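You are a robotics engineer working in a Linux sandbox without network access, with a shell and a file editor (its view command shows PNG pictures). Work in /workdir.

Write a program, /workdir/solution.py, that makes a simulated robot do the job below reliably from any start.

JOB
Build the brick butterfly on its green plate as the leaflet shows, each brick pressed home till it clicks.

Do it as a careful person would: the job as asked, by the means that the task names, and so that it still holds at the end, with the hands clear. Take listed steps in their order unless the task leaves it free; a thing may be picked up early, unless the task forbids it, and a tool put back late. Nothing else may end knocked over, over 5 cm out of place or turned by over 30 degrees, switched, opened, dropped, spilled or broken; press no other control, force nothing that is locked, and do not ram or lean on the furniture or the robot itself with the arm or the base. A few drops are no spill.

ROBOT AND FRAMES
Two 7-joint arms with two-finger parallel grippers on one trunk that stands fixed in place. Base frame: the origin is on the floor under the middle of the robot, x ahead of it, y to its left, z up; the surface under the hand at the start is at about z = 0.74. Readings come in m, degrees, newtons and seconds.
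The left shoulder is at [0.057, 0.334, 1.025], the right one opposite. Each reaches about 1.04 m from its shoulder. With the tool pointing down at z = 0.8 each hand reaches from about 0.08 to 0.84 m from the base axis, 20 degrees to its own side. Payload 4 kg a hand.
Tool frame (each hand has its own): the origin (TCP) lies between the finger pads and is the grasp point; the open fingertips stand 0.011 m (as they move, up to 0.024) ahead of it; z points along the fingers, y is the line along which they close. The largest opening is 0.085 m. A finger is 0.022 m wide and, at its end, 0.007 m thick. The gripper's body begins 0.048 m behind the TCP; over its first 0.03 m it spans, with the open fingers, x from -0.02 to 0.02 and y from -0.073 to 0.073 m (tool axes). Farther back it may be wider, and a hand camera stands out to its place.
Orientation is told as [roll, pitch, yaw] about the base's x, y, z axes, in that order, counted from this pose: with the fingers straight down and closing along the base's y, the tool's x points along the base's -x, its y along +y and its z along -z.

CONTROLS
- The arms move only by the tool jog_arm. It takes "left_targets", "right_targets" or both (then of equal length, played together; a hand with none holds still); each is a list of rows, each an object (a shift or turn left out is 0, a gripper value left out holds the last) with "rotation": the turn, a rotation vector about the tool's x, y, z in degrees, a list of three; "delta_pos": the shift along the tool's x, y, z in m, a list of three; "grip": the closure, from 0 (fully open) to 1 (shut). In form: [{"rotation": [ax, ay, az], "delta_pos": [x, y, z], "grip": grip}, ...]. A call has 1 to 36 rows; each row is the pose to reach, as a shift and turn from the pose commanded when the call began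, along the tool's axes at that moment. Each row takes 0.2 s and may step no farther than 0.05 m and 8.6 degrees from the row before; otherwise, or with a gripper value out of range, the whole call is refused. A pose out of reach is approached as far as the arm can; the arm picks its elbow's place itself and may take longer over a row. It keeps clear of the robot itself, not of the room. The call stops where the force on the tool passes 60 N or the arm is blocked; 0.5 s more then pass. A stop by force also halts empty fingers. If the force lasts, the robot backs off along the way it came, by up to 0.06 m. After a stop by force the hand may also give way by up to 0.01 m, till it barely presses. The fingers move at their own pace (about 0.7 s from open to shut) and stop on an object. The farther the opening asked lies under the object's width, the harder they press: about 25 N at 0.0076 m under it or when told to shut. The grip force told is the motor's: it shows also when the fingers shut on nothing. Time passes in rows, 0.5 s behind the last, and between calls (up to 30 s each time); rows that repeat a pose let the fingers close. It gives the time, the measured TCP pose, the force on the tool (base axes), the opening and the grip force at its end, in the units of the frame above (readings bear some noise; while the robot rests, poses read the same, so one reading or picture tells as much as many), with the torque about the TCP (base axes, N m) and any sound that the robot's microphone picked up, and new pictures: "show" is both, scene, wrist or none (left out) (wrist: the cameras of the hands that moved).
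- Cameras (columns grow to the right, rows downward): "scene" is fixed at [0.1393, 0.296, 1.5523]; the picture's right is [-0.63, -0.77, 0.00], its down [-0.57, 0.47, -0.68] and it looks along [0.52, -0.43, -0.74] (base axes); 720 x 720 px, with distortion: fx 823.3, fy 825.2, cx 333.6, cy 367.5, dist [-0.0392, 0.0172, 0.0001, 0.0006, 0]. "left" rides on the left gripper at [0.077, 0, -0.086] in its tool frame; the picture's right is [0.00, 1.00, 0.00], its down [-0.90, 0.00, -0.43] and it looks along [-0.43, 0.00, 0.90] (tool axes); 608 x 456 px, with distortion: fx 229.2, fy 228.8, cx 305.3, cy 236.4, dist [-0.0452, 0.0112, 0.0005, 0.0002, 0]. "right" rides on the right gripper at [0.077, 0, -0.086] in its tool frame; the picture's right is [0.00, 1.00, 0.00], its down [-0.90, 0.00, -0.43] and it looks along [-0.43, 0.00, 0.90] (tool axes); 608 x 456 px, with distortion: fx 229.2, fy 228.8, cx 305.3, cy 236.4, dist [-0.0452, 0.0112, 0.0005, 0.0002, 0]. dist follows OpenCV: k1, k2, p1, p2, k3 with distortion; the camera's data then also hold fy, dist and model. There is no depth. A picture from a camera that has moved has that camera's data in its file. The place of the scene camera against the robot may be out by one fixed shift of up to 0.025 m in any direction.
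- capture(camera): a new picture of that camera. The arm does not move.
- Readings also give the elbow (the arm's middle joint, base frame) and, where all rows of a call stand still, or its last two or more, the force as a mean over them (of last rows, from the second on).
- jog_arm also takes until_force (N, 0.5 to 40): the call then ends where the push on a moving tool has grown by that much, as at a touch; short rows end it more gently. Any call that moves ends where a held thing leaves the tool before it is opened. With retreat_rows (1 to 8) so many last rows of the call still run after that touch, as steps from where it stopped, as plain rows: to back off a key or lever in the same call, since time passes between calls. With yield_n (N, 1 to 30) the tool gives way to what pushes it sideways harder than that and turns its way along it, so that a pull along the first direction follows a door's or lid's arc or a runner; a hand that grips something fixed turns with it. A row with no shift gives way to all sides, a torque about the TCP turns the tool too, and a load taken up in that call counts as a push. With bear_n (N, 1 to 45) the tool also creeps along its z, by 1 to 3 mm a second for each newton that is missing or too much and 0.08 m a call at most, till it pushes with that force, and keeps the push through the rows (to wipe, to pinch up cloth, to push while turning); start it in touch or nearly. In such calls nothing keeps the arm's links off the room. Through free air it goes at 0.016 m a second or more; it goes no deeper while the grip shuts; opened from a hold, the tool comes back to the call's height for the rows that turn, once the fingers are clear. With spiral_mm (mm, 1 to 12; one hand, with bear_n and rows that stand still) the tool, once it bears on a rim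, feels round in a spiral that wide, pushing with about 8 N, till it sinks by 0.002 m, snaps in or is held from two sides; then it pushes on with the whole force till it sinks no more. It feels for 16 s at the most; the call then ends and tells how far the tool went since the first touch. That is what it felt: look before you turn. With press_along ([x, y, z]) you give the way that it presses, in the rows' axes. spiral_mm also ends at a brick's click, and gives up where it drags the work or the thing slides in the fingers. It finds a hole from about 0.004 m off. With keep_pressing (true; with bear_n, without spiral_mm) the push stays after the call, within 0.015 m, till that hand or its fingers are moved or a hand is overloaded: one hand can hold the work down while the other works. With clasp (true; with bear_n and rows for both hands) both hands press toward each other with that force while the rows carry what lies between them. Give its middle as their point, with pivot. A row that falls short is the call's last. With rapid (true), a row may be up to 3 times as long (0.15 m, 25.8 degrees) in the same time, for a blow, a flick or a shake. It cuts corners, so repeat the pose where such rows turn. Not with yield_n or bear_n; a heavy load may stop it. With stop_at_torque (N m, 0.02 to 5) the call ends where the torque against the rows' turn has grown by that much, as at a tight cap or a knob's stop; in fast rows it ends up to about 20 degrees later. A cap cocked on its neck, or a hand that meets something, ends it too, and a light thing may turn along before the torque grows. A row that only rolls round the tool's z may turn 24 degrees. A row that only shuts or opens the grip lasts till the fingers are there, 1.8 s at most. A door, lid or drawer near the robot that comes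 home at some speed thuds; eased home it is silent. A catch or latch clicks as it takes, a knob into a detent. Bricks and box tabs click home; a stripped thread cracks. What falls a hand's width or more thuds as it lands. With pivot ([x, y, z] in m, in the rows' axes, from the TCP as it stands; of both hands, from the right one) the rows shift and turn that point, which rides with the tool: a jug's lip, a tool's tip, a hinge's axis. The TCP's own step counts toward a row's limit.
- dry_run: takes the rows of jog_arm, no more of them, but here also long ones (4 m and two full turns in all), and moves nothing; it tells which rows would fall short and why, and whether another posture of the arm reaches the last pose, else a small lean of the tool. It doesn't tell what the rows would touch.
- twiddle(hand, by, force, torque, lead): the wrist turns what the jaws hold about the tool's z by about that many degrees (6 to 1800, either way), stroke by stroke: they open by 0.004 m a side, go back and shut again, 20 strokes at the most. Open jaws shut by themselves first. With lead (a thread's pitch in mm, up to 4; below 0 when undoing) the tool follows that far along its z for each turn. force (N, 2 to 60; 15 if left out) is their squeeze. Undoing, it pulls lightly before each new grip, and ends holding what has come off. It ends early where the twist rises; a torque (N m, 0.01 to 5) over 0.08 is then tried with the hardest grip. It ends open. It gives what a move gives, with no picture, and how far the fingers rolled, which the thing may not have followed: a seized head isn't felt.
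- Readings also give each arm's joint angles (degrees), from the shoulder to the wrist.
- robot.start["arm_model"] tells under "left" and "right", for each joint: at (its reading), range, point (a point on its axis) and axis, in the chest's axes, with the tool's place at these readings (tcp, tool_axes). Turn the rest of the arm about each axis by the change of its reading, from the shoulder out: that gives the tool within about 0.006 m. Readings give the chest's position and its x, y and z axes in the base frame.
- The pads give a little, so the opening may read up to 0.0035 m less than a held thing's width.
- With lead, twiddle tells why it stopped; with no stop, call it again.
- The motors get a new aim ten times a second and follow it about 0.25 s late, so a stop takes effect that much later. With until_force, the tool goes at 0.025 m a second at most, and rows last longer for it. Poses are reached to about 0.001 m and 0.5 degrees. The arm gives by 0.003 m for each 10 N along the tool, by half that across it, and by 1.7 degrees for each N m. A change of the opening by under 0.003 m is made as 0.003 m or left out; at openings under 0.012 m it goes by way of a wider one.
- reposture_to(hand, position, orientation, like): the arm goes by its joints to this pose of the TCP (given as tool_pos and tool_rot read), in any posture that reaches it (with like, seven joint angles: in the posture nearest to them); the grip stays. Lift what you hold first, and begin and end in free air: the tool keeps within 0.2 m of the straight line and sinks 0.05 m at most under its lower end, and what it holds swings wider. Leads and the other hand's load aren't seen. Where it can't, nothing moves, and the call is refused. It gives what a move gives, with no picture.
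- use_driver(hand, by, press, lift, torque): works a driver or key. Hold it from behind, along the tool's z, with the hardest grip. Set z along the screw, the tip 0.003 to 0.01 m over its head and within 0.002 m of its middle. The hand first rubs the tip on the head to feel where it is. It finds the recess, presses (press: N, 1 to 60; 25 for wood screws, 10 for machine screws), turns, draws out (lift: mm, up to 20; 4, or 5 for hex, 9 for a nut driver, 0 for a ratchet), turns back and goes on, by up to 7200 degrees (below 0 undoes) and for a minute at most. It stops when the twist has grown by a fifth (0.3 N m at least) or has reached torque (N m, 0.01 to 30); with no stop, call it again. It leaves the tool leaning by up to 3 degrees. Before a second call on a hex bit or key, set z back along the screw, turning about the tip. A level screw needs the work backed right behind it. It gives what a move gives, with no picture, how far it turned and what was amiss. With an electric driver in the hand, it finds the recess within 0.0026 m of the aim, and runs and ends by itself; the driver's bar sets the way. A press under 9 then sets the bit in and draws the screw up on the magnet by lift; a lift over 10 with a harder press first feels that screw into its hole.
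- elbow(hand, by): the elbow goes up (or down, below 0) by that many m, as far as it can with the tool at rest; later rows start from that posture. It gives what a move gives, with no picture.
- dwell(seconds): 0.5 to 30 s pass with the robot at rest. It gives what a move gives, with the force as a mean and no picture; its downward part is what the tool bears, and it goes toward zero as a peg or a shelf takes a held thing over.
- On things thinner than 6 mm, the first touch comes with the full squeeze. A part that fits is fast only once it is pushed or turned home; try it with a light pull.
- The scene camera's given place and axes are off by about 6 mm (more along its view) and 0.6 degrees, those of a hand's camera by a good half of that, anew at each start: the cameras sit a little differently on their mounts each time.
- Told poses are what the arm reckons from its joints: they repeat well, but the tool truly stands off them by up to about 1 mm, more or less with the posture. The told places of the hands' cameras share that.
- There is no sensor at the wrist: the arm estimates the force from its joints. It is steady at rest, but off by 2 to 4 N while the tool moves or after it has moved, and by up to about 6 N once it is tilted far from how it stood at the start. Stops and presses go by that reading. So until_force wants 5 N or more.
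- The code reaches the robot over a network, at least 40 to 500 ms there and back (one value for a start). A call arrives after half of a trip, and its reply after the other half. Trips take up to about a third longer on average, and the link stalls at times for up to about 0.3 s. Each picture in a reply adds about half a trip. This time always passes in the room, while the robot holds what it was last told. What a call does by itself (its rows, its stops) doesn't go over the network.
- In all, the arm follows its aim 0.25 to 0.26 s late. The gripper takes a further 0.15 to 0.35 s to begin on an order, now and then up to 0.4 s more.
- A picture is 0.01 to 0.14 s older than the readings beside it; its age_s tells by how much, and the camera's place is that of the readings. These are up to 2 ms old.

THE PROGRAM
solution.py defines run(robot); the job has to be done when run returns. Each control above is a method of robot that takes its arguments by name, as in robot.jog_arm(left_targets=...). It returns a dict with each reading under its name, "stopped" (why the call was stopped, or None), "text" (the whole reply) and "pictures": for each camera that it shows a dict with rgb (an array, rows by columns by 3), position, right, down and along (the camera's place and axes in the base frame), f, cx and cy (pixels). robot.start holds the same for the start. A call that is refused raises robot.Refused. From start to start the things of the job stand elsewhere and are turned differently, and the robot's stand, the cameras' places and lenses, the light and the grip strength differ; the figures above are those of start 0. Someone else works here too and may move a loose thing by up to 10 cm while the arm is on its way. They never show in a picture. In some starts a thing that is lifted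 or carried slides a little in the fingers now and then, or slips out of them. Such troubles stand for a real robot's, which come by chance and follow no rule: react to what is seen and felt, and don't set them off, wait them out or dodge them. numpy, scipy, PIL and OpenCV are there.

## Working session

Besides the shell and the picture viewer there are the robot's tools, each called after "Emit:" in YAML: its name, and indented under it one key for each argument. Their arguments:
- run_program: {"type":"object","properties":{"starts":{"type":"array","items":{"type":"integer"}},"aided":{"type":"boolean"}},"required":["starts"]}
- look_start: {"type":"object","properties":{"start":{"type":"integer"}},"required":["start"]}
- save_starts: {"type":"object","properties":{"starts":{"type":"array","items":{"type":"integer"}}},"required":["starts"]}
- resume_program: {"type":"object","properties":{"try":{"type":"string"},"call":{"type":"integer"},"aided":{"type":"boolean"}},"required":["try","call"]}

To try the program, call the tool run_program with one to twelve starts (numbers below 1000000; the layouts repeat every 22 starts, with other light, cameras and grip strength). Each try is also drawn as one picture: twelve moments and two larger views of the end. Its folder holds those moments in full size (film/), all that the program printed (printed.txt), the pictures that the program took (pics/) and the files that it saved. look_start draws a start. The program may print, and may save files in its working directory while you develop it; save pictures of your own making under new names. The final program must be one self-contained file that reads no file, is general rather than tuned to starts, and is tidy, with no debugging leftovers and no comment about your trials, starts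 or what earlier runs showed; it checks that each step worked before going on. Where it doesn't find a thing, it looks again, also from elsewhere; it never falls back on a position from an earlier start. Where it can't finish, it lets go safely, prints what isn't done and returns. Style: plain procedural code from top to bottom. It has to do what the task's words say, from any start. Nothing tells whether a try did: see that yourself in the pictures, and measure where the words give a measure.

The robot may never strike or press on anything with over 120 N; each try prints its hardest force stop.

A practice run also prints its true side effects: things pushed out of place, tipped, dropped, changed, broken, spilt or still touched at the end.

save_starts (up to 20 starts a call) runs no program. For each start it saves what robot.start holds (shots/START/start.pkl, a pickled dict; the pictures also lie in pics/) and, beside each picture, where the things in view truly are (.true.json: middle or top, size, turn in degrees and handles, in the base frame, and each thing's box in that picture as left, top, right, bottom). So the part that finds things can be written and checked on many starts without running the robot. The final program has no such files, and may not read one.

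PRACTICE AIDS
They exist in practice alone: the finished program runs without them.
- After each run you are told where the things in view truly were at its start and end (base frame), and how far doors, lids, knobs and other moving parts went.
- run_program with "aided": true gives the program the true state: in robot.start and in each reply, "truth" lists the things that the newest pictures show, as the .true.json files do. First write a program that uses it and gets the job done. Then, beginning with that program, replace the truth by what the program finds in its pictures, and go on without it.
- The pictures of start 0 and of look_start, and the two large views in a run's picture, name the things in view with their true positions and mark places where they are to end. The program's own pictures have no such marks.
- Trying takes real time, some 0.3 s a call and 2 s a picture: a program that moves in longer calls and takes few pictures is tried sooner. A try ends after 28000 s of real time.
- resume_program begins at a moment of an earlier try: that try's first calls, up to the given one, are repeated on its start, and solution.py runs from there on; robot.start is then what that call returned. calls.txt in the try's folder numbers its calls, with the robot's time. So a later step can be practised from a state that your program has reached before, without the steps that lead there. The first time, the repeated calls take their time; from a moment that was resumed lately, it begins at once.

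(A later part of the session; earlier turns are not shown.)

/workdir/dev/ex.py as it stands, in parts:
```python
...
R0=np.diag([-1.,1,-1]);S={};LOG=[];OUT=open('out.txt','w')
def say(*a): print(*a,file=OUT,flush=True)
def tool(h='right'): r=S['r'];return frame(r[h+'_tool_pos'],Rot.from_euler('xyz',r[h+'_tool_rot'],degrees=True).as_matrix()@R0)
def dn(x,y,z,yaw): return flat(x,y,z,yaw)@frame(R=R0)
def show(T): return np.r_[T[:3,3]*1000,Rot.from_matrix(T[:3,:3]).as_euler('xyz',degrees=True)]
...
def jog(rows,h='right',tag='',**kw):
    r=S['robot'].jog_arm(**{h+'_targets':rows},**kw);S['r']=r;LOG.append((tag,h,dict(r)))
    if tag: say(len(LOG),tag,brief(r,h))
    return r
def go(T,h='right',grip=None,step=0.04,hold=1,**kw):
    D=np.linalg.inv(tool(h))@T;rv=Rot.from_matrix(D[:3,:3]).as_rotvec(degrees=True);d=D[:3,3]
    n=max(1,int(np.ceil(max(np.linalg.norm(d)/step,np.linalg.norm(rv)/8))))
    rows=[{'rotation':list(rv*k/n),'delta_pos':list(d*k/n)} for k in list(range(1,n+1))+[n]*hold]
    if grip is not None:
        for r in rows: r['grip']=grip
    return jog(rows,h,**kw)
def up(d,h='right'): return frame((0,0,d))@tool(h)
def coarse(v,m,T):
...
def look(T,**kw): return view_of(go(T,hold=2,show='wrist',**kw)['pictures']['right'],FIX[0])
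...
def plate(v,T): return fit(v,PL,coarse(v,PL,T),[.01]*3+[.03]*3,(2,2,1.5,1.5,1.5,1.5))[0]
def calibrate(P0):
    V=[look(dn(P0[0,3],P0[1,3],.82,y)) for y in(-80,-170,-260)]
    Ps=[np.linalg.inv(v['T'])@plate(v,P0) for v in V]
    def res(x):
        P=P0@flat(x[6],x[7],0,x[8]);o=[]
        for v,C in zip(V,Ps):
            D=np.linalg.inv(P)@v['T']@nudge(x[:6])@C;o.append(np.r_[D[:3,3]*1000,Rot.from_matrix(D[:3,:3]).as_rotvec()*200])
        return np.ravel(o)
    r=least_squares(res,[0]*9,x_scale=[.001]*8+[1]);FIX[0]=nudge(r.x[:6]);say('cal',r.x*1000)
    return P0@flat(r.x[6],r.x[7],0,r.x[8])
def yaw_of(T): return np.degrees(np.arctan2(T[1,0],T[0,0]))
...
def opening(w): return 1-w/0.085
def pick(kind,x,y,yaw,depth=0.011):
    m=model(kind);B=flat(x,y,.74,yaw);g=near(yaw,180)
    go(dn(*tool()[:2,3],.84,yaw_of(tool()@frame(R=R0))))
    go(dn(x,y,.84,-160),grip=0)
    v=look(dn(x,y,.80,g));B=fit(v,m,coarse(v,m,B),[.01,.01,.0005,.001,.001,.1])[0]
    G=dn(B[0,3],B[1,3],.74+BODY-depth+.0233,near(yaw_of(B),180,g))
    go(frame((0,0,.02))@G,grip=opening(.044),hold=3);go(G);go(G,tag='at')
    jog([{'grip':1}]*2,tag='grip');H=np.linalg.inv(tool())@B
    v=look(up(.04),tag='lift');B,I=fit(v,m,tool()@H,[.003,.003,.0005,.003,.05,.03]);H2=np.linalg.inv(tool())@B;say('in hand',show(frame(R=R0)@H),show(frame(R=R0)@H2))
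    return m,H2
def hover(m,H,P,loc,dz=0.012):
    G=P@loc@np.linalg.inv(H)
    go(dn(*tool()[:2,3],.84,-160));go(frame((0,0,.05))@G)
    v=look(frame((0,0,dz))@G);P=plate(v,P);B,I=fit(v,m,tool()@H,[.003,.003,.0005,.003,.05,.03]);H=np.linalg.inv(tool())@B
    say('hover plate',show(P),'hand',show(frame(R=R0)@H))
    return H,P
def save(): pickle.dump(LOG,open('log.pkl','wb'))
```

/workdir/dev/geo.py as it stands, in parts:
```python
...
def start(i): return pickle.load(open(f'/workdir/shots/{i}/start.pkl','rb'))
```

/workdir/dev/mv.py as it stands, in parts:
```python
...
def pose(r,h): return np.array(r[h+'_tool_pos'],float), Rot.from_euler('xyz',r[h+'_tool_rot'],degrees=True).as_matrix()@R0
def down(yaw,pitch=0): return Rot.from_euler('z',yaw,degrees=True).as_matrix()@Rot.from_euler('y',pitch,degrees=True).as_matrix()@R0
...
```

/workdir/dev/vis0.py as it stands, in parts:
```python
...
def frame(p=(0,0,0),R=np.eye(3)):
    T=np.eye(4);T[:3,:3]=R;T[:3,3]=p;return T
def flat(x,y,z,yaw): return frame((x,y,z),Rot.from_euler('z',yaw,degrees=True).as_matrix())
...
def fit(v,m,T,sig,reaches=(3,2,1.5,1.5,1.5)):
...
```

```bash
cd /workdir; grep -v -E "^[0-9]+ (lift|open|at) " runs/007_start3/out.txt | sed 's/| torque[^|]*//; s/| mean force[^|]*//; s/time: //; s/| finger_force//'
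```

```text
cal [    8.17     2.84     1.65    -1.17   -59.15   127.29     0.01    -0.59 -7399.71]
10 grip 24.5 | pos: [0.564, -0.2205, 0.771] | rot: [0.3, 0.1, 148.3] | force: [0.3, 0.7, 0.8] | width: 0.0316 : 32.7
in hand [  0.6    0.04 -31.03  -0.3   -0.1    0.42] [ -0.44  -0.24 -31.21  -0.32   2.89  -1.15]
hover plate [ 699.15 -263.71  740.37    0.38   -0.13  176.61] hand [  0.09  -0.06 -31.35  -0.44  -0.57  -7.78]
OFFSET 0 goal [ 740.86 -233.68  777.81    0.87    0.32 -175.6 ]
15 a 33.3 | pos: [0.7406, -0.2337, 0.7851] | rot: [1.0, 0.4, -175.9] | force: [0.2, -0.8, 0.5] | width: 0.0316 : 33.0
16 b 34.4 | pos: [0.7404, -0.2337, 0.7846] | rot: [1.0, 0.3, -175.4] | force: [0.6, 1.2, 0.4] | width: 0.0316 : 32.9
17 press5 36.6 | pos: [0.7412, -0.234, 0.7818] | rot: [1.0, 0.3, -175.4] | force: [1.3, 0.9, 0.9] | width: 0.0316 : 32.6 | stopped in row 8 (right hand): touch
18 press8 38.6 | pos: [0.7413, -0.234, 0.7817] | rot: [1.0, 0.3, -175.4] | force: [1.4, 0.6, 0.9] | width: 0.0316 : 33.1 | stopped in row 7 (right hand): touch
19 press12 41.3 | pos: [0.7409, -0.2335, 0.7811] | rot: [1.0, 0.3, -175.4] | force: [0.9, 2.0, -0.4] | width: 0.0316 : 32.8 | stopped in row 10 (right hand): touch
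20 spiral 58.6 | pos: [0.741, -0.2345, 0.7798] | rot: [0.9, 1.0, -176.4] | force: [-0.8, -0.3, 9.0] | width: 0.0316 : 33.5 | the right tool went since the first touch: [-0.0005, -0.0005, -0.0011]
21 seat 59.8 | pos: [0.7411, -0.2344, 0.7797] | rot: [0.9, 0.9, -176.4] | force: [-0.8, -0.3, 10.0] | width: 0.0316 : 32.9
plate moved [-0.84  0.12 -0.34 -0.51  0.05 -0.68] brick [ 0.37  0.12  1.9   0.78  0.23 -0.11]
30 grip 74.2 | pos: [0.5679, -0.4955, 0.772] | rot: [-0.3, 0.1, -163.1] | force: [0.3, 1.0, 1.9] | width: 0.0316 : 33.3
in hand [ -0.43   0.31 -32.07   0.3   -0.1    0.03] [ -1.19   0.47 -32.25   0.27   1.39  -2.99]
hover plate [ 697.67 -268.93  739.83   -0.04   -0.17  176.05] hand [ -1.17   0.39 -31.47   0.22  -0.99  -7.95]
OFFSET 0.0007 goal [ 733.04 -303.37  777.55   -0.15    0.85 -176.01]
35 a 81.9 | pos: [0.7335, -0.3033, 0.7853] | rot: [0.0, 0.8, -175.9] | force: [-0.2, 1.2, 0.1] | width: 0.0316 : 32.8
36 b 82.9 | pos: [0.7324, -0.3028, 0.7841] | rot: [0.0, 0.8, -175.9] | force: [1.0, 0.4, 1.1] | width: 0.0316 : 32.4
37 press5 85.0 | pos: [0.7331, -0.3033, 0.7823] | rot: [-0.4, 1.0, -175.9] | force: [-0.5, 0.4, 1.4] | width: 0.0316 : 32.4 | stopped in row 7 (right hand): touch
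38 press8 87.1 | pos: [0.7341, -0.3032, 0.7821] | rot: [-0.3, 0.9, -176.0] | force: [-0.3, 0.3, 1.7] | width: 0.0316 : 33.1 | stopped in row 7 (right hand): touch
39 press12 90.2 | pos: [0.7337, -0.3029, 0.782] | rot: [-0.2, 0.9, -176.0] | force: [-1.0, 0.2, 1.2] | width: 0.0316 : 32.8 | stopped in row 13 (right hand): touch
40 spiral 107.5 | pos: [0.7332, -0.304, 0.782] | rot: [0.1, 1.3, -176.7] | force: [1.0, 1.3, 8.7] | width: 0.0316 : 32.5 | the right tool went since the first touch: [-0.0011, -0.0015, 0.0]
41 seat 108.7 | pos: [0.7332, -0.304, 0.7819] | rot: [0.0, 1.3, -176.7] | force: [1.6, 1.7, 8.8] | width: 0.0316 : 33.1
plate moved [ 3.73 -3.79  0.6  -0.17 -0.04 -0.4 ] brick [-3.73  3.97  4.68 -0.41  0.2  -0.34]
50 grip 123.6 | pos: [0.678, -0.5449, 0.7718] | rot: [-0.1, 0.2, -137.0] | force: [-0.8, 1.1, -0.3] | width: 0.0316 : 33.1
in hand [  -0.04   -0.03  -31.62   -0.1     0.2  -179.97] [  -0.19   -0.65  -31.7    -0.11   -1.32 -179.2 ]
hover plate [ 698.44 -258.45  740.03    0.28   -0.2   175.67] hand [   0.11    0.03  -31.46   -0.11   -1.77 -179.25]
OFFSET 0.0014 goal [ 669.98 -208.    777.74    0.2    -1.96  174.91]
55 a 132.0 | pos: [0.6704, -0.2081, 0.7858] | rot: [0.2, -2.0, 175.1] | force: [0.1, 0.4, 0.6] | width: 0.0316 : 32.6
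56 b 133.0 | pos: [0.6701, -0.2082, 0.7839] | rot: [0.2, -2.0, 175.1] | force: [0.5, 0.4, 1.2] | width: 0.0316 : 32.9
57 press5 134.9 | pos: [0.6707, -0.2081, 0.7829] | rot: [0.1, -1.6, 175.1] | force: [-0.4, -0.7, 2.3] | width: 0.0316 : 32.5 | stopped in row 7 (right hand): touch
58 press8 137.0 | pos: [0.6702, -0.2079, 0.7829] | rot: [0.2, -1.8, 174.7] | force: [0.1, 0.0, 1.2] | width: 0.0316 : 33.2 | stopped in row 7 (right hand): touch
59 press12 139.9 | pos: [0.6692, -0.2081, 0.783] | rot: [0.0, -1.7, 174.8] | force: [0.2, 0.4, 0.8] | width: 0.0316 : 32.8 | stopped in row 11 (right hand): touch
60 spiral 157.1 | pos: [0.6686, -0.2088, 0.7826] | rot: [0.1, -1.7, 174.9] | force: [1.7, 1.6, 7.6] | width: 0.0316 : 32.9 | the right tool went since the first touch: [-0.0004, -0.0007, -0.0004]
61 seat 158.3 | pos: [0.6685, -0.2089, 0.7826] | rot: [0.1, -1.7, 174.9] | force: [1.4, 1.6, 7.9] | width: 0.0316 : 33.1
plate moved [-0.61  4.68  0.2  -0.06  0.07  0.59] brick [-2.4   3.49  5.37  0.06  0.9   0.37]
70 grip 175.5 | pos: [0.5864, -0.5944, 0.7715] | rot: [-0.1, -0.2, 122.0] | force: [-0.1, 1.4, 0.5] | width: 0.032 : 32.9
in hand [   0.13   -0.47  -31.34   -0.1    -0.2  -179.77] [  0.18  -0.28 -31.21  -0.1    0.72 179.22]
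hover plate [ 696.99 -260.05  740.1    -0.21   -0.47  176.13] hand [  -0.39    0.37  -30.82   -0.1     0.18 -179.96]
OFFSET 0.0022 goal [ 662.7  -257.55  777.61   -0.31   -0.29  176.09]
75 a 185.5 | pos: [0.6625, -0.2576, 0.7844] | rot: [-0.1, -0.1, 176.1] | force: [1.1, -0.3, 1.1] | width: 0.0316 : 32.6
76 b 186.5 | pos: [0.6628, -0.2572, 0.7847] | rot: [-0.7, -0.4, 176.1] | force: [0.0, 0.4, 1.8] | width: 0.0316 : 32.4
77 press5 189.0 | pos: [0.6633, -0.2574, 0.7818] | rot: [-0.6, -0.2, 176.0] | force: [0.3, 0.9, 1.4] | width: 0.0316 : 32.7 | stopped in row 9 (right hand): touch
78 press8 191.0 | pos: [0.6635, -0.2575, 0.7818] | rot: [-0.2, -0.4, 176.1] | force: [0.0, 1.1, 3.0] | width: 0.0316 : 32.8 | stopped in row 7 (right hand): touch
79 press12 193.9 | pos: [0.6629, -0.2573, 0.7818] | rot: [-0.2, -0.4, 176.1] | force: [-0.6, 1.3, 1.3] | width: 0.0316 : 32.8 | stopped in row 11 (right hand): touch
80 spiral 211.2 | pos: [0.663, -0.258, 0.7817] | rot: [-0.4, 0.0, 175.7] | force: [1.3, 0.1, 9.2] | width: 0.0316 : 33.0 | the right tool went since the first touch: [-0.0004, -0.0007, 0.0]
81 seat 212.4 | pos: [0.6631, -0.2579, 0.7817] | rot: [-0.4, 0.0, 175.7] | force: [1.0, -0.2, 9.3] | width: 0.0316 : 32.2
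plate moved [-6.38  2.28  0.05  0.24  0.3   0.2 ] brick [-7.94  1.86  5.41  0.75  0.54  0.58]
90 grip 229.0 | pos: [0.6492, -0.6094, 0.7712] | rot: [-0.3, 0.1, -82.2] | force: [0.9, -0.2, 1.1] | width: 0.032 : 32.7
in hand [ -0.18   0.87 -31.07  -0.3    0.1  179.69] [ -0.45   0.49 -31.2   -0.32   0.55 178.53]
hover plate [ 710.3  -262.24  739.98   -0.09   -0.23  176.3 ] hand [  0.49   0.67 -31.45  -0.34   2.62 178.02]
OFFSET 0.0035 goal [ 670.98 -307.36  777.89   -0.35    2.41  178.26]
95 a 238.8 | pos: [0.6715, -0.3072, 0.7857] | rot: [-0.3, 2.2, 177.9] | force: [-0.2, 0.4, 1.9] | width: 0.032 : 32.4
96 b 239.8 | pos: [0.6711, -0.3076, 0.7845] | rot: [-0.6, 2.8, 178.4] | force: [0.3, 1.4, 1.8] | width: 0.032 : 32.6
97 press5 241.9 | pos: [0.6711, -0.3072, 0.7818] | rot: [-0.5, 2.8, 178.4] | force: [-0.3, 0.8, 2.5] | width: 0.032 : 33.0 | stopped in row 7 (right hand): touch
98 press8 244.1 | pos: [0.6719, -0.3069, 0.7818] | rot: [-0.4, 2.4, 178.4] | force: [1.3, 1.3, 2.0] | width: 0.032 : 32.5 | stopped in row 8 (right hand): touch
99 press12 246.8 | pos: [0.6717, -0.3074, 0.7818] | rot: [-0.4, 2.4, 178.4] | force: [0.0, -0.1, 0.8] | width: 0.032 : 32.9 | stopped in row 10 (right hand): touch
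100 spiral 264.0 | pos: [0.672, -0.3078, 0.7817] | rot: [-0.5, 2.8, 178.0] | force: [1.4, 1.3, 7.6] | width: 0.0316 : 32.8 | the right tool went since the first touch: [0.0003, -0.0003, -0.0003]
101 seat 265.2 | pos: [0.6719, -0.3078, 0.7817] | rot: [-0.5, 2.8, 178.0] | force: [1.4, 1.3, 7.8] | width: 0.0316 : 32.9
plate moved [ 6.41 -3.89  0.16 -0.45 -0.04 -0.89] brick [ 4.87 -4.24  4.06  0.12  0.72 -0.44]
```

```bash
cd /workdir/dev; python3 - <<'E'
s=open('ex.py').read()
s=s.replace("V=[look(dn(P0[0,3],P0[1,3],.82,y)) for y in(-80,-170,-260)]","V=[look(dn(P0[0,3]+a,P0[1,3]+b,z,y)) for a,b,z,y in((0,.05,.83,-80),(-.05,-.04,.82,-170),(0,.04,.82,-170),(0,-.05,.83,-260))]")
s=s.replace("return np.ravel(o)","return np.r_[np.ravel(o),x[:3]*50,x[3:6]*30]")
open('ex.py','w').write(s)
E
cat vis0.py ex.py > ../solution.py; cat >> ../solution.py <<'E'
def run(robot):
    S.update(robot=robot,r=robot.start)
    go(dn(.68,-.27,.82,-180),hold=3)
    C=np.array([.68,-.27,.82]);G=C.copy()
    def step(d,n=1,hold=1,tag='',**kw):
        d=np.array(d)/1000;G[:]+=d;dt=dn(0,0,0,-180)[:3,:3].T@d
        r=jog([{'delta_pos':list(dt*k/n)} for k in list(range(1,n+1))+[n]*hold],**kw)
        say(tag,d*1000,n,hold,'err',(np.array(r['right_tool_pos'])-G)*1000,r['right_tool_rot'],r['right_ft_force'])
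    for k in range(2): step([0,0,0],1,4)
    for ax in range(2):
        for s in(1,1,1,1,1,-1,-1,-1,-1,-1): step(np.eye(3)[ax]*s*.3)
    for k in range(2):
        step([0,0,-10]);step([0,0,10])
    for k in range(2):
        step([0,0,-10],10);step([0,0,-3],6,0);step([0,0,-1],2,0);step([0,0,14],10)
    for k in range(3): step([0,0,0],1,9)
    for k in range(4):
        step([0,0,-2],4,0)
    for d in ([20,0,0],[-20,0,0],[0,20,0],[0,-20,0]): step(d,2,1);step([0,0,0],1,4)
E
```

```text
(no output)
```

Emit:
run_program:
  starts: [3]

```text
start 3: the program ran to its end; ended at 77 s after 50 calls; force stops 0; side effects: none; picture: runs/008_start3/film.png
truly, at the start (base frame, m): green base plate middle [0.703, -0.27, 0.745], turned -86.0 degrees; black two-by-three brick middle [0.751, 0.077, 0.752], turned -114.0 degrees; black two-by-three brick middle [0.565, -0.22, 0.752], turned 148.0 degrees; purple two-by-three brick middle [0.682, 0.006, 0.752], turned 156.0 degrees; purple two-by-three brick middle [0.658, 0.073, 0.752], turned -103.0 degrees; orange two-by-two brick middle [0.743, -0.613, 0.752], turned 53.0 degrees; orange two-by-two brick middle [0.649, -0.61, 0.752], turned 105.0 degrees; purple two-by-three brick middle [0.568, -0.496, 0.752], turned -155.0 degrees; purple two-by-three brick middle [0.542, -0.03, 0.752], turned -126.0 degrees; orange two-by-two sloped brick middle [0.61, -0.432, 0.752], turned 89.0 degrees; orange two-by-two sloped brick middle [0.712, 0.221, 0.752], turned -134.0 degrees; pink two-by-two brick middle [0.586, -0.594, 0.752], turned -50.0 degrees; pink two-by-two brick middle [0.661, -0.05, 0.752], turned 92.0 degrees; black two-by-two sloped brick middle [0.558, -0.338, 0.752], turned -17.0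 degrees; yellow two-by-two brick middle [0.678, -0.545, 0.752], turned 51.0 degrees; black two-by-two brick middle [0.632, 0.175, 0.752], turned -162.0 degrees
truly, at the end (base frame, m): green base plate middle [0.703, -0.27, 0.745], turned -86.0 degrees; black two-by-three brick middle [0.751, 0.077, 0.752], turned -114.0 degrees; black two-by-three brick middle [0.565, -0.22, 0.752], turned 148.0 degrees; purple two-by-three brick middle [0.682, 0.006, 0.752], turned 156.0 degrees; purple two-by-three brick middle [0.658, 0.073, 0.752], turned -103.0 degrees; orange two-by-two brick middle [0.743, -0.613, 0.752], turned 53.0 degrees; orange two-by-two brick middle [0.649, -0.61, 0.752], turned 105.0 degrees; purple two-by-three brick middle [0.568, -0.496, 0.752], turned -155.0 degrees; purple two-by-three brick middle [0.542, -0.03, 0.752], turned -126.0 degrees; orange two-by-two sloped brick middle [0.61, -0.432, 0.752], turned 89.0 degrees; orange two-by-two sloped brick middle [0.712, 0.221, 0.752], turned -134.0 degrees; pink two-by-two brick middle [0.586, -0.594, 0.752], turned -50.0 degrees; pink two-by-two brick middle [0.661, -0.05, 0.752], turned 92.0 degrees; black two-by-two sloped brick middle [0.558, -0.338, 0.752], turned -17.0 degrees; yellow two-by-two brick middle [0.678, -0.545, 0.752], turned 51.0 degrees; black two-by-two brick middle [0.632, 0.175, 0.752], turned -162.0 degrees
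```

```bash
cd /workdir; cat runs/008_start3/out.txt
```

```text
 [0. 0. 0.] 1 4 err [0.2 0.  0.3] [0.2, -0.1, -179.8] [0.4, 1.1, -0.8]
 [0. 0. 0.] 1 4 err [0.3 0.  0.3] [0.2, -0.1, -179.8] [0.4, 1.1, -0.7]
 [0.3 0.  0. ] 1 1 err [-0.1  0.   0.3] [0.2, -0.1, -179.8] [0.5, 1.2, -0.7]
 [0.3 0.  0. ] 1 1 err [-0.3  0.   0.3] [0.2, -0.1, -179.8] [0.5, 1.1, -0.9]
 [0.3 0.  0. ] 1 1 err [-0.4  0.9  0. ] [0.2, -0.1, -179.8] [-0.3, 0.6, 0.8]
 [0.3 0.  0. ] 1 1 err [0.1 0.4 0.1] [0.2, -0.1, -179.8] [0.2, 0.3, -0.2]
 [0.3 0.  0. ] 1 1 err [-0.1  0.3  0.3] [0.2, -0.1, -179.8] [0.2, 0.3, -0.2]
 [-0.3 -0.  -0. ] 1 1 err [0.2 0.3 0.2] [0.2, -0.1, -179.8] [0.1, 0.3, -0.2]
 [-0.3 -0.  -0. ] 1 1 err [0.5 0.3 0.2] [0.2, -0.1, -179.8] [0.3, 0.3, -0.1]
 [-0.3 -0.  -0. ] 1 1 err [ 0.   0.7 -0.2] [0.2, -0.1, -179.8] [-0.5, -0.1, 1.2]
 [-0.3 -0.  -0. ] 1 1 err [ 0.6  0.7 -0.2] [0.2, -0.1, -179.8] [-0.3, -0.9, 0.8]
 [-0.3 -0.  -0. ] 1 1 err [-0.5  0.3  0.1] [0.2, -0.1, -179.8] [0.3, 0.6, -1.0]
 [0.  0.3 0. ] 1 1 err [-0.1  0.3  0.1] [0.2, -0.1, -179.8] [-1.2, 1.1, 0.7]
 [0.  0.3 0. ] 1 1 err [-0.1  0.   0.1] [0.2, -0.1, -179.8] [-1.1, 1.2, 0.7]
 [0.  0.3 0. ] 1 1 err [ 0.4  0.5 -0.1] [0.2, -0.1, -179.8] [-0.4, 0.9, 0.6]
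 [0.  0.3 0. ] 1 1 err [0.5 0.2 0.1] [0.2, -0.1, -179.8] [-0.3, 1.0, 0.5]
 [0.  0.3 0. ] 1 1 err [ 0.5 -0.1  0. ] [0.2, -0.1, -179.8] [-0.5, 1.0, 0.6]
 [-0.  -0.3 -0. ] 1 1 err [0.5 0.2 0. ] [0.2, -0.1, -179.8] [-0.4, 1.0, 0.5]
 [-0.  -0.3 -0. ] 1 1 err [0.5 0.5 0. ] [0.2, -0.1, -179.8] [-0.4, 1.0, 0.6]
 [-0.  -0.3 -0. ] 1 1 err [0.5 0.8 0. ] [0.2, -0.1, -179.8] [-0.4, 1.1, 0.6]
 [-0.  -0.3 -0. ] 1 1 err [-0.2  0.1  0. ] [0.2, -0.1, -179.8] [0.8, 0.4, 0.8]
 [-0.  -0.3 -0. ] 1 1 err [-0.2  0.5 -0.1] [0.2, -0.1, -179.8] [0.8, 0.3, 0.8]
 [  0.   0. -10.] 1 1 err [-0.2  0.5 -0.4] [0.2, -0.1, -179.8] [-0.5, 1.0, 0.6]
 [ 0.  0. 10.] 1 1 err [-0.1  0.5  0.2] [0.2, 0.0, -179.8] [-1.2, 1.4, 0.4]
 [  0.   0. -10.] 1 1 err [-0.1  0.5 -0.5] [0.2, -0.1, -179.8] [-0.1, -0.6, 1.3]
 [ 0.  0. 10.] 1 1 err [-0.4  0.3  0.3] [0.2, -0.1, -179.8] [0.1, -0.2, 0.8]
 [  0.   0. -10.] 10 1 err [-0.2  0.2  0.2] [0.2, -0.1, -179.8] [-0.3, 1.2, 1.6]
 [ 0.  0. -3.] 6 0 err [-0.3  0.4 -0.1] [0.2, -0.1, -179.8] [1.1, 1.6, 2.5]
 [ 0.  0. -1.] 2 0 err [-0.3  0.3  0.2] [0.2, -0.1, -179.8] [-0.7, 0.5, 2.3]
 [ 0.  0. 14.] 10 1 err [0.2 0.6 0. ] [0.2, -0.1, -179.8] [-0.8, 0.8, 0.4]
 [  0.   0. -10.] 10 1 err [ 0.1  0.5 -0.3] [0.2, -0.1, -179.8] [-0.1, -0.3, 2.1]
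 [ 0.  0. -3.] 6 0 err [-0.1  0.4 -0.2] [0.2, -0.1, -179.8] [0.1, 1.1, 1.9]
 [ 0.  0. -1.] 2 0 err [-0.2  0.4  0. ] [0.2, -0.1, -179.8] [-0.5, 1.2, 0.8]
 [ 0.  0. 14.] 10 1 err [0.4 0.5 0.1] [0.2, 0.0, -179.8] [0.1, 0.9, -0.4]
 [0. 0. 0.] 1 9 err [ 0.2  0.5 -0.1] [0.2, -0.1, -179.8] [0.2, 1.0, -0.4]
 [0. 0. 0.] 1 9 err [ 0.2  0.4 -0.1] [0.2, -0.1, -179.8] [0.1, 0.8, -0.5]
 [0. 0. 0.] 1 9 err [ 0.2  0.4 -0.1] [0.2, -0.1, -179.8] [0.3, 0.8, -0.4]
 [ 0.  0. -2.] 4 0 err [-0.1  0.1 -0.6] [0.2, -0.1, -179.8] [0.9, 0.3, 0.2]
 [ 0.  0. -2.] 4 0 err [-0.1  0.2 -0.7] [0.2, -0.1, -179.8] [-0.3, 1.2, 0.4]
 [ 0.  0. -2.] 4 0 err [ 0.1  0.3 -0.5] [0.2, -0.1, -179.8] [-0.3, 1.6, 2.8]
 [ 0.  0. -2.] 4 0 err [ 0.1 -0.1 -0.4] [0.2, -0.1, -179.8] [0.1, 0.1, 1.6]
 [20.  0.  0.] 2 1 err [-0.4  0.7  0.1] [0.2, -0.1, -179.8] [0.2, -0.4, 2.0]
 [0. 0. 0.] 1 4 err [-0.5  0.6  0.1] [0.2, -0.1, -179.8] [0.1, -0.6, 2.0]
 [-20.   0.   0.] 2 1 err [-0.5  0.3 -0.2] [0.2, 0.0, -179.8] [0.9, 1.0, 1.6]
 [0. 0. 0.] 1 4 err [-0.4  0.3 -0.2] [0.2, -0.1, -179.8] [0.8, 1.1, 1.6]
 [ 0. 20.  0.] 2 1 err [0.3 0.2 0.2] [0.2, -0.1, -179.8] [0.0, 0.0, 1.1]
 [0. 0. 0.] 1 4 err [0.2 0.1 0.2] [0.2, -0.1, -179.8] [0.0, -0.2, 1.1]
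 [  0. -20.   0.] 2 1 err [0.4 0.2 0.1] [0.2, -0.1, -179.8] [0.7, 1.4, 0.7]
 [0. 0. 0.] 1 4 err [0.4 0.4 0. ] [0.2, -0.1, -179.8] [0.5, 1.2, 0.6]
```

```bash
cd /workdir/dev; python3 - <<'E'
s=open('ex.py').read()
s=s.replace("D=np.linalg.inv(tool(h))@T;","D=np.linalg.inv(S.get(h,tool(h)))@T;")
s=s.replace("    return jog(rows,h,**kw)\n","    r=jog(rows,h,**kw);S[h]=T\n    if r['stopped'] or 'out of reach' in r['text'] or 'bear_n' in kw: S[h]=tool(h)\n    return r\n")
s=s.replace("def up(d,h='right'): return frame((0,0,d))@tool(h)","def up(d,h='right'): return frame((0,0,d))@S[h]")
s=s.replace("go(G);go(G,tag='at')","go(G,tag='at')")
open('ex.py','w').write(s)
E
cat vis0.py ex.py > ../solution.py; cat >> ../solution.py <<'E'
def run(robot):
    S.update(robot=robot,r=robot.start)
    P=calibrate(flat(.703,-.27,.74,-86+270))
    tests=[(('2x2',.678,-.545,51),(.032,-.048),[(0,0),(.4,0),(-.4,0),(.8,0),(-.8,0),(1.2,0),(-1.2,0),(1.7,0),(0,.4),(0,-.4),(0,.8),(0,-.8),(0,1.2),(0,-1.2),(0,1.7)]),(('2x3',.565,-.22,148),(-.04,-.032),[])]
    for b,(px,py),offs in tests:
        m,H=pick(*b)
        yb=yaw_of(dn(0,0,0,-176)@H)-yaw_of(P)
        loc=flat(px,py,PLATE_H,180*round(yb/180))
        H,P=hover(m,H,P,loc)
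        for off in offs+[None]:
            o=off or (0,0)
            G=P@flat(o[0]/1000,o[1]/1000,0,0)@loc@np.linalg.inv(H)
            go(frame((0,0,.006))@G,hold=2);e0=show(np.linalg.inv(P)@tool()@H@np.linalg.inv(loc))
            r=go(frame((0,0,.001))@G,step=0.001,hold=2);e1=show(np.linalg.inv(P)@tool()@H@np.linalg.inv(loc))
            e0=show(np.linalg.inv(P@flat(px,py,PLATE_H,0))@tool()@H)
            say(off,'reached',e0,r['right_ft_force'],'click' in r['text'])
            if off is None: break
            v=look(frame((0,0,.012))@G);P2=plate(v,P);say('   plate moved',show(np.linalg.inv(P)@P2),'hand',show(frame(R=R0)@np.linalg.inv(tool())@fit(v,m,tool()@H,[.003,.003,.0005,.003,.05,.03])[0]));P=P2
        for d in(0,-1,-2,-3,-4,-6,-8,-10):
            r=go(frame((0,0,d/1000))@G,step=0.001,hold=2,tag='press%d'%d)
            say('    ',show(np.linalg.inv(P@flat(px,py,PLATE_H,0))@tool()@H))
            if 'click' in r['text']: break
        go(frame((0,0,0))@G)
        v=look(S['right'],tag='seat');P2=plate(v,P);B=fit(v,m,tool()@H,[.003,.003,.003,.03,.05,.03])[0];say('plate moved',show(np.linalg.inv(P)@P2),'brick',show(np.linalg.inv(P2@loc)@B));P=P2
        jog([{'grip':opening(.04)}]*3,tag='open');go(up(.04))
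    save()
E
```

```text
(no output)
```

Emit:
run_program:
  starts: [3]

```text
start 3: the program ran to its end; ended at 165 s after 95 calls; force stops 0; side effects: none; picture: runs/009_start3/film.png
truly, at the start (base frame, m): green base plate middle [0.703, -0.27, 0.745], turned -86.0 degrees; black two-by-three brick middle [0.751, 0.077, 0.752], turned -114.0 degrees; black two-by-three brick middle [0.565, -0.22, 0.752], turned 148.0 degrees; purple two-by-three brick middle [0.682, 0.006, 0.752], turned 156.0 degrees; purple two-by-three brick middle [0.658, 0.073, 0.752], turned -103.0 degrees; orange two-by-two brick middle [0.743, -0.613, 0.752], turned 53.0 degrees; orange two-by-two brick middle [0.649, -0.61, 0.752], turned 105.0 degrees; purple two-by-three brick middle [0.568, -0.496, 0.752], turned -155.0 degrees; purple two-by-three brick middle [0.542, -0.03, 0.752], turned -126.0 degrees; orange two-by-two sloped brick middle [0.61, -0.432, 0.752], turned 89.0 degrees; orange two-by-two sloped brick middle [0.712, 0.221, 0.752], turned -134.0 degrees; pink two-by-two brick middle [0.586, -0.594, 0.752], turned -50.0 degrees; pink two-by-two brick middle [0.661, -0.05, 0.752], turned 92.0 degrees; black two-by-two sloped brick middle [0.558, -0.338, 0.752], turned -17.0 degrees; yellow two-by-two brick middle [0.678, -0.545, 0.752], turned 51.0 degrees; black two-by-two brick middle [0.632, 0.175, 0.752], turned -162.0 degrees
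truly, at the end (base frame, m): green base plate middle [0.694, -0.267, 0.745], turned -88.0 degrees; black two-by-three brick middle [0.751, 0.077, 0.752], turned -114.0 degrees; black two-by-three brick middle [0.733, -0.234, 0.761], turned -178.0 degrees; purple two-by-three brick middle [0.682, 0.006, 0.752], turned 156.0 degrees; purple two-by-three brick middle [0.658, 0.073, 0.752], turned -103.0 degrees; orange two-by-two brick middle [0.743, -0.613, 0.752], turned 53.0 degrees; orange two-by-two brick middle [0.649, -0.61, 0.752], turned 105.0 degrees; purple two-by-three brick middle [0.568, -0.496, 0.752], turned -155.0 degrees; purple two-by-three brick middle [0.542, -0.03, 0.752], turned -126.0 degrees; orange two-by-two sloped brick middle [0.61, -0.432, 0.752], turned 89.0 degrees; orange two-by-two sloped brick middle [0.712, 0.221, 0.752], turned -134.0 degrees; pink two-by-two brick middle [0.586, -0.594, 0.752], turned -50.0 degrees; pink two-by-two brick middle [0.661, -0.05, 0.752], turned 92.0 degrees; black two-by-two sloped brick middle [0.558, -0.338, 0.752], turned -17.0 degrees; yellow two-by-two brick middle [0.661, -0.219, 0.758], turned 1.0 degrees; black two-by-two brick middle [0.632, 0.175, 0.752], turned -162.0 degrees
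```

```bash
cd /workdir; grep -v -E "^[0-9]+ (lift|at) " runs/009_start3/out.txt | sed 's/| torque[^|]*//; s/| mean force[^|]*//; s/time: //; s/| finger_force//; s/  */ /g'
```

```text
cal [ -1.91 2.5 1.47 -0.79 -0.31 3.34 0.14 -0.67 453.62]
10 grip 24.6 | pos: [0.6778, -0.544, 0.7713] | rot: [0.0, -0.1, -129.1] | force: [-0.3, 0.9, 1.3] | width: 0.0316 : 32.6
in hand [ 0.41 0.71 -31.25 0. -0.1 179.95] [ 0.83 0.23 -31.34 0. 0.1 -179.62]
hover plate [ 702.65 -269.62 740.26 0.03 -0.1 -175.54] hand [ 0.49 -0.1 -30.87 -0. -0.43 -179.54]
(0, 0) reached [ 0.1 -0.11 3.24 0.23 -0.03 -179.91] [-1.0, 1.2, 6.0] False
 plate moved [ 0.53 -0.57 -0.25 -0.01 0.03 -0.41] hand [ 0.39 -0.02 -30.84 -0. -0.45 -179.64]
(0.4, 0) reached [ 0.19 -0.8 4.6 0.12 -0.2 179.91] [-1.0, 1.2, 7.7] False
 plate moved [-0.35 0.32 0.07 0.02 -0.02 -0.01] hand [ -0.02 0.26 -30.75 -0.01 -0.44 -179.57]
(-0.4, 0) reached [ -0.45 -0.38 3.63 0.24 -0.12 179.91] [-1.5, -0.5, 7.5] False
 plate moved [-0.05 -0.61 -0.02 -0. 0.01 -0.52] hand [ -0.06 0.14 -31. 0. -0.32 -179.67]
(0.8, 0) reached [ 0.46 -0.6 3.46 -0.16 0.09 -179.96] [-0.9, 0.5, 7.0] False
 plate moved [ 1.85 -0.94 0.09 -0.02 0.02 -0.45] hand [ 0.13 0.09 -30.71 0. -0.23 -179.68]
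(-0.8, 0) reached [ -0.72 -0.39 4.76 -0.08 0.21 179.98] [-1.7, -0.4, 7.1] False
 plate moved [ 0. 0.03 -0.06 0.02 -0.03 -0.01] hand [ 0.2 -0. -30.97 0. -0.32 -179.68]
(1.2, 0) reached [ 0.24 -0.12 3.31 -0.16 -0.12 179.99] [0.1, 0.0, 4.2] False
 plate moved [ 2.72 -0.96 -0.16 0.01 0.01 -0.23] hand [ 0.43 -0.12 -31.05 0. -0.29 -179.76]
(-1.2, 0) reached [ -1.12 -0.75 4.48 -0.05 -0.01 -179.88] [-1.7, 1.2, 8.8] False
 plate moved [-0.27 0.21 0.12 -0.01 -0.02 0.01] hand [ -0.06 0.04 -30.93 0. -0.21 -179.7 ]
(1.7, 0) reached [ 1.22 -0.47 4.54 -0.06 -0.13 -179.89] [-1.5, 0.3, 7.8] False
 plate moved [-0.01 0.17 0.04 -0. 0.01 -0.02] hand [ 0.53 0.31 -30.87 0. -0.23 -179.75]
(0, 0.4) reached [ -0.13 0.09 3.4 -0.16 -0.12 -179.87] [-0.3, -0.7, 6.1] False
 plate moved [ 0.43 -0.48 -0.07 -0.01 -0.01 -0.32] hand [ 0.22 0.01 -30.87 0. -0.32 -179.79]
(0, -0.4) reached [ 0.18 -1.23 4.46 -0.27 -0.03 179.96] [-1.0, -0.4, 5.5] False
 plate moved [-0.14 0.01 0.15 0.02 0.01 -0. ] hand [ 0.23 0.15 -30.77 0.01 -0.37 -179.82]
(0, 0.8) reached [ 0.57 -0.15 3.43 -0.05 -0.02 -179.94] [-1.1, 1.5, 7.3] False
 plate moved [ 1.05 -0.33 -0.16 -0.01 -0.01 -0.43] hand [ 0.05 -0.15 -30.85 0. -0.4 -179.79]
(0, -0.8) reached [ -0.09 -1.23 4.48 -0.36 -0.22 179.9 ] [-2.2, -0.5, 7.3] False
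 plate moved [ 0.61 0.02 -0.03 0. -0.01 0.11] hand [ 0.29 0.14 -30.88 0.01 -0.24 -179.78]
(0, 1.2) reached [ 0.11 -0. 3.51 -0.06 -0.14 179.98] [-1.0, 1.2, 6.0] False
 plate moved [ 1.77 0.48 0.23 -0.01 0.01 -0.55] hand [ 0.3 0.03 -30.73 0.01 -0.2 -179.78]
(0, -1.2) reached [ 0.36 -1.63 4.47 -0.27 -0.13 -179.67] [-2.2, 1.2, 7.3] False
 plate moved [ 0.06 0.2 -0.26 0.02 -0. 0.02] hand [ 0.45 0.05 -31.03 -0. -0.22 -179.82]
(0, 1.7) reached [ -0.23 1.07 4.55 -0.05 -0.13 -179.59] [-2.3, -0.5, 9.0] False
 plate moved [-0.41 -0.18 0.1 0. -0.03 -0.03] hand [ 0.32 0.24 -30.87 0. -0.34 -179.85]
None reached [ 0.41 -0.38 3.53 -0.15 -0.06 -179.66] [-1.6, -0.1, 7.4] False
62 press0 114.3 | pos: [0.6618, -0.2198, 0.7808] | rot: [0.2, -0.5, -178.5] | force: [-2.2, -0.1, 8.8] | width: 0.0316 : 32.5
 [ 0.31 -0.48 3.44 -0.15 -0.06 -179.66]
63 press-1 115.8 | pos: [0.6618, -0.2198, 0.7806] | rot: [0.2, -0.4, -178.5] | force: [-1.3, -0.7, 10.1] | width: 0.0316 : 32.4
 [ 0.26 -0.48 3.23 -0.15 -0.16 -179.66]
64 press-2 117.2 | pos: [0.6618, -0.2198, 0.7806] | rot: [0.2, -0.4, -178.5] | force: [-1.2, -0.6, 10.1] | width: 0.0316 : 32.8
 [ 0.26 -0.48 3.23 -0.15 -0.16 -179.66]
65 press-3 118.7 | pos: [0.6618, -0.2198, 0.7806] | rot: [0.3, -0.4, -178.5] | force: [-1.9, -0.7, 11.8] | width: 0.0316 : 33.0
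 [ 0.26 -0.42 3.23 -0.25 -0.15 -179.66]
66 press-4 120.1 | pos: [0.6619, -0.2197, 0.7804] | rot: [0.3, -0.4, -178.5] | force: [-2.4, -0.9, 13.2] | width: 0.0316 : 33.0
 [ 0.15 -0.52 3.03 -0.25 -0.15 -179.66]
67 press-6 121.7 | pos: [0.6619, -0.2195, 0.7778] | rot: [0.3, -0.4, -178.5] | force: [-1.1, 0.2, 11.9] | width: 0.0316 : 33.0 | heard: click
 [ 0.14 -0.72 0.43 -0.25 -0.15 -179.66]
69 seat 124.0 | pos: [0.6615, -0.2197, 0.7777] | rot: [0.2, -0.4, -178.5] | force: [2.1, -0.2, 4.7] | width: 0.0316 : 32.7
plate moved [ 0.82 -0.57 -0.08 -0.02 0.02 0.01] brick [ 0.11 0.04 0.46 -0.15 0.23 -0.08]
70 open 126.2 | pos: [0.6613, -0.2194, 0.777] | rot: [0.2, -0.4, -179.0] | force: [0.6, 1.8, 1.4] | width: 0.0404 : 0.1
77 grip 136.8 | pos: [0.5647, -0.2189, 0.7714] | rot: [-0.1, -0.3, 148.1] | force: [-0.4, 0.4, 1.0] | width: 0.0316 : 32.8
in hand [ -0.95 0.01 -31.62 0.11 0.3 0.16] [ -0.69 -0.22 -31.69 0.15 -0.12 -0.04]
hover plate [ 693.93 -266.63 740.3 -0.01 -0.17 -178.47] hand [ -0.83 0.03 -31.74 0.14 -0.52 0.21]
None reached [ 1.02 -0.8 3.57 -0.05 0.05 0.08] [0.0, 0.4, 4.9] False
84 press0 149.1 | pos: [0.7312, -0.2329, 0.7819] | rot: [-0.2, 0.4, -178.6] | force: [-0.5, 0.3, 6.3] | width: 0.0316 : 33.1
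 [ 0.82 -0.8 3.57 -0.05 0.05 0.08]
85 press-1 150.5 | pos: [0.7317, -0.2331, 0.7818] | rot: [-0.2, 0.4, -178.6] | force: [-1.2, -0.3, 7.9] | width: 0.0316 : 32.7
 [ 0.33 -0.58 3.47 -0.05 0.05 0.08]
86 press-2 151.9 | pos: [0.7317, -0.2331, 0.7818] | rot: [-0.2, 0.5, -178.6] | force: [-0.7, -0.6, 8.9] | width: 0.0316 : 33.2
 [ 0.27 -0.58 3.48 -0.05 0.15 0.08]
87 press-3 153.4 | pos: [0.7318, -0.2331, 0.7818] | rot: [-0.2, 0.5, -178.6] | force: [-1.2, -0.8, 10.2] | width: 0.0316 : 32.6
 [ 0.17 -0.58 3.48 -0.05 0.15 0.08]
88 press-4 154.8 | pos: [0.7321, -0.2331, 0.7805] | rot: [-0.1, 0.6, -178.6] | force: [-3.1, -0.1, 10.7] | width: 0.0316 : 32.9
 [-0.19 -0.52 2.18 0.05 0.25 0.08]
89 press-6 156.4 | pos: [0.7322, -0.233, 0.7804] | rot: [-0.1, 0.7, -178.6] | force: [-4.3, -0.2, 13.5] | width: 0.0316 : 33.1
 [-0.35 -0.62 2.08 0.05 0.35 0.08]
90 press-8 158.1 | pos: [0.7326, -0.233, 0.7804] | rot: [-0.2, 0.7, -178.6] | force: [-4.7, -0.1, 15.6] | width: 0.0316 : 32.8
 [-0.75 -0.66 2.08 -0.05 0.35 0.08]
91 press-10 159.7 | pos: [0.7325, -0.2329, 0.7802] | rot: [-0.2, 0.8, -178.6] | force: [-5.2, 0.5, 17.7] | width: 0.0316 : 32.9
 [-0.7 -0.76 1.89 -0.05 0.45 0.08]
93 seat 162.0 | pos: [0.732, -0.2331, 0.7804] | rot: [-0.2, 0.7, -178.6] | force: [-0.1, 1.1, 6.7] | width: 0.0316 : 33.0
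plate moved [-0.09 -0.48 -0.03 0.03 -0.03 0.02] brick [0.44 0.1 2.32 0.17 0.35 0.08]
94 open 164.1 | pos: [0.7312, -0.2331, 0.7778] | rot: [-0.4, 0.2, -178.6] | force: [-0.2, 1.1, 0.8] | width: 0.0404 : 0.0
```

```bash
cd /workdir
cd dev; cat > p1_geo.py <<'E'
def frame(p=(0, 0, 0), R=np.eye(3)):
    T = np.eye(4)
    T[:3, :3], T[:3, 3] = R, p
    return T


def turn(axis, degrees):
    return frame(R=Rotation.from_euler(axis, degrees, degrees=True).as_matrix())


def flat(x, y, z, yaw=0.0):
    return frame((x, y, z)) @ turn("z", yaw)


def nudge(v):
    return frame(v[:3], Rotation.from_rotvec(v[3:]).as_matrix())


def six(T):
    return np.r_[T[:3, 3], Rotation.from_matrix(T[:3, :3]).as_rotvec()]


def apply(T, points):
    return points @ T[:3, :3].T + T[:3, 3]


def raised(T, dz):
    return frame((0, 0, dz)) @ T


def yaw_of(T):
    return np.degrees(np.arctan2(T[1, 0], T[0, 0]))


def nearest(angle, to, period=360):
    return angle + period * round((to - angle) / period)


def hand_pose(x, y, z, heading, lean=0.0):
    """Tool pose with its camera toward `heading` and its fingers leaning that way from straight down."""
    return flat(x, y, z, heading) @ turn("x", 180) @ turn("y", lean)
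E
cat > p4_move.py <<'E'
def tool(s, hand):
    R = Rotation.from_euler("xyz", s.reading[hand + "_tool_rot"], degrees=True).as_matrix()
    return frame(s.reading[hand + "_tool_pos"], R @ np.diag([-1.0, 1.0, -1.0]))


def bearing(s, hand, p):
    d = p[:2] - s.shoulder[hand][:2]
    return np.degrees(np.arctan2(d[1], d[0]))


def heading_of(T):
    return np.degrees(np.arctan2(T[0, 1], -T[1, 1]))


def wrist_middle(s, hand, p):
    """The heading at which the last joint stands in the middle of its range."""
    return bearing(s, hand, p) + 12


def path(s, hand, goals, step):
    """Poses one row apart through the goals; the wrist turns the way that keeps it off its stop."""
    poses, A = [], s.aim[hand]
    ha = nearest(heading_of(A), wrist_middle(s, hand, A[:3, 3]) + s.reading[hand + "_joint angles"][6])
    for B in goals:
        hb = nearest(heading_of(B), wrist_middle(s, hand, B[:3, 3]))
        ta, tb = (frame(R=(turn("z", -h) @ T)[:3, :3]) for h, T in ((ha, A), (hb, B)))
        tilt, shift = six(inv(ta) @ tb), B[:3, 3] - A[:3, 3]
        angle = np.hypot(hb - ha, np.degrees(norm(tilt)))
        n = max(1, int(np.ceil(max(norm(shift) / step, angle / 8))))
        for k in np.arange(1, n + 1) / n:
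            poses.append(flat(*(A[:3, 3] + k * shift), ha + k * (hb - ha)) @ ta @ nudge(k * tilt))
        A, ha = B, hb
    return poses


def move(s, hand, *goals, step=0.045, rest=1, opening=None, picture=False, **options):
    """Move through the goals. Returns whether the hand got there without being stopped."""
    poses = path(s, hand, goals, step)
    poses += [poses[-1] if poses else s.aim[hand]] * rest
    while poses:
        back = inv(s.aim[hand])
        steps = [six(back @ T) for T in poses[:36]]
        count = next((k for k, v in enumerate(steps) if norm(v[3:]) > 2.9), len(steps))
        rows = [{"delta_pos": v[:3].tolist(), "rotation": np.degrees(v[3:]).tolist()} for v in steps[:count]]
        if opening is not None:
            rows[0]["grip"] = float(np.clip(1 - opening / FULL_OPENING, 0, 1))
        s.aim[hand], poses = poses[count - 1], poses[count:]
        show = "wrist" if picture and not poses else "none"
        s.reading = s.robot.jog_arm(**{hand + "_targets": rows}, show=show, **options)
        if s.reading["stopped"] or "out of reach" in s.reading["text"]:
            s.aim[hand] = tool(s, hand)
            return False
    return True
E
cat > head.py <<'E'
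from types import SimpleNamespace
import cv2
import numpy as np
from numpy.linalg import inv, norm
from scipy.optimize import least_squares
from scipy.spatial.transform import Rotation
FULL_OPENING=0.085
E
cat > rec.py <<'E'
import pickle
np.set_printoptions(precision=2, suppress=True, linewidth=170)
OUT=[];LOG=[]
def say(*a):
    if not OUT: OUT.append(open('out.txt','w'))
    print(*a,file=OUT[0],flush=True)
def show(T): return np.r_[T[:3,3]*1000,Rotation.from_matrix(T[:3,:3]).as_euler('xyz',degrees=True)]
def brief(r,h):
    return f"t={r['time']} {r[h+'_tool_pos']} {r[h+'_tool_rot']} F={r[h+'_ft_force']} w={r[h+'_width']} j={r[h+'_joint angles']} "+' | '.join(l[:110] for l in r['text'].split('\n') if not l.startswith(('time','left_','right_','chest','truth')) and 'joints allow' not in l)
def begin(robot):
    s=SimpleNamespace(robot=robot,reading=robot.start)
    s.shoulder={h:np.array(robot.start['chest position'])+robot.start['arm_model'][h]['point'][1] for h in('left','right')}
    s.aim={h:tool(s,h) for h in s.shoulder}
    return s
def snap(s,h,tag,*goals,**kw):
    move(s,h,*goals,rest=2,picture=True,**kw);LOG.append((tag,h,dict(s.reading)));say(tag,brief(s.reading,h))
def save(): pickle.dump(LOG,open('log.pkl','wb'))
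E
cat head.py p1_geo.py p4_move.py rec.py > ../solution.py; cat >> ../solution.py <<'E'
def run(robot):
    s=begin(robot)
    for y in (0.02,0.3): snap(s,'left','survey',hand_pose(0.55,y,0.96,0,25)) if y>0.1 else None
    for y in (-0.02,-0.3,-0.58): snap(s,'right','survey',hand_pose(0.55,y,0.96,0,25))
    # close views of whatever lies there
    for x,y,hd in ((.62,-.55,0),(.58,-.3,90),(.58,-.05,-90)): snap(s,'right','close',hand_pose(x,y,0.83,hd))
    move(s,'right',hand_pose(.5,-.4,0.96,0))
    for x,y,hd,ln in ((.62,.1,20,0),(.75,.2,0,30)): snap(s,'left','close',hand_pose(x,y,0.83,hd,ln))
    save()
E
```

```text
(no output)
```

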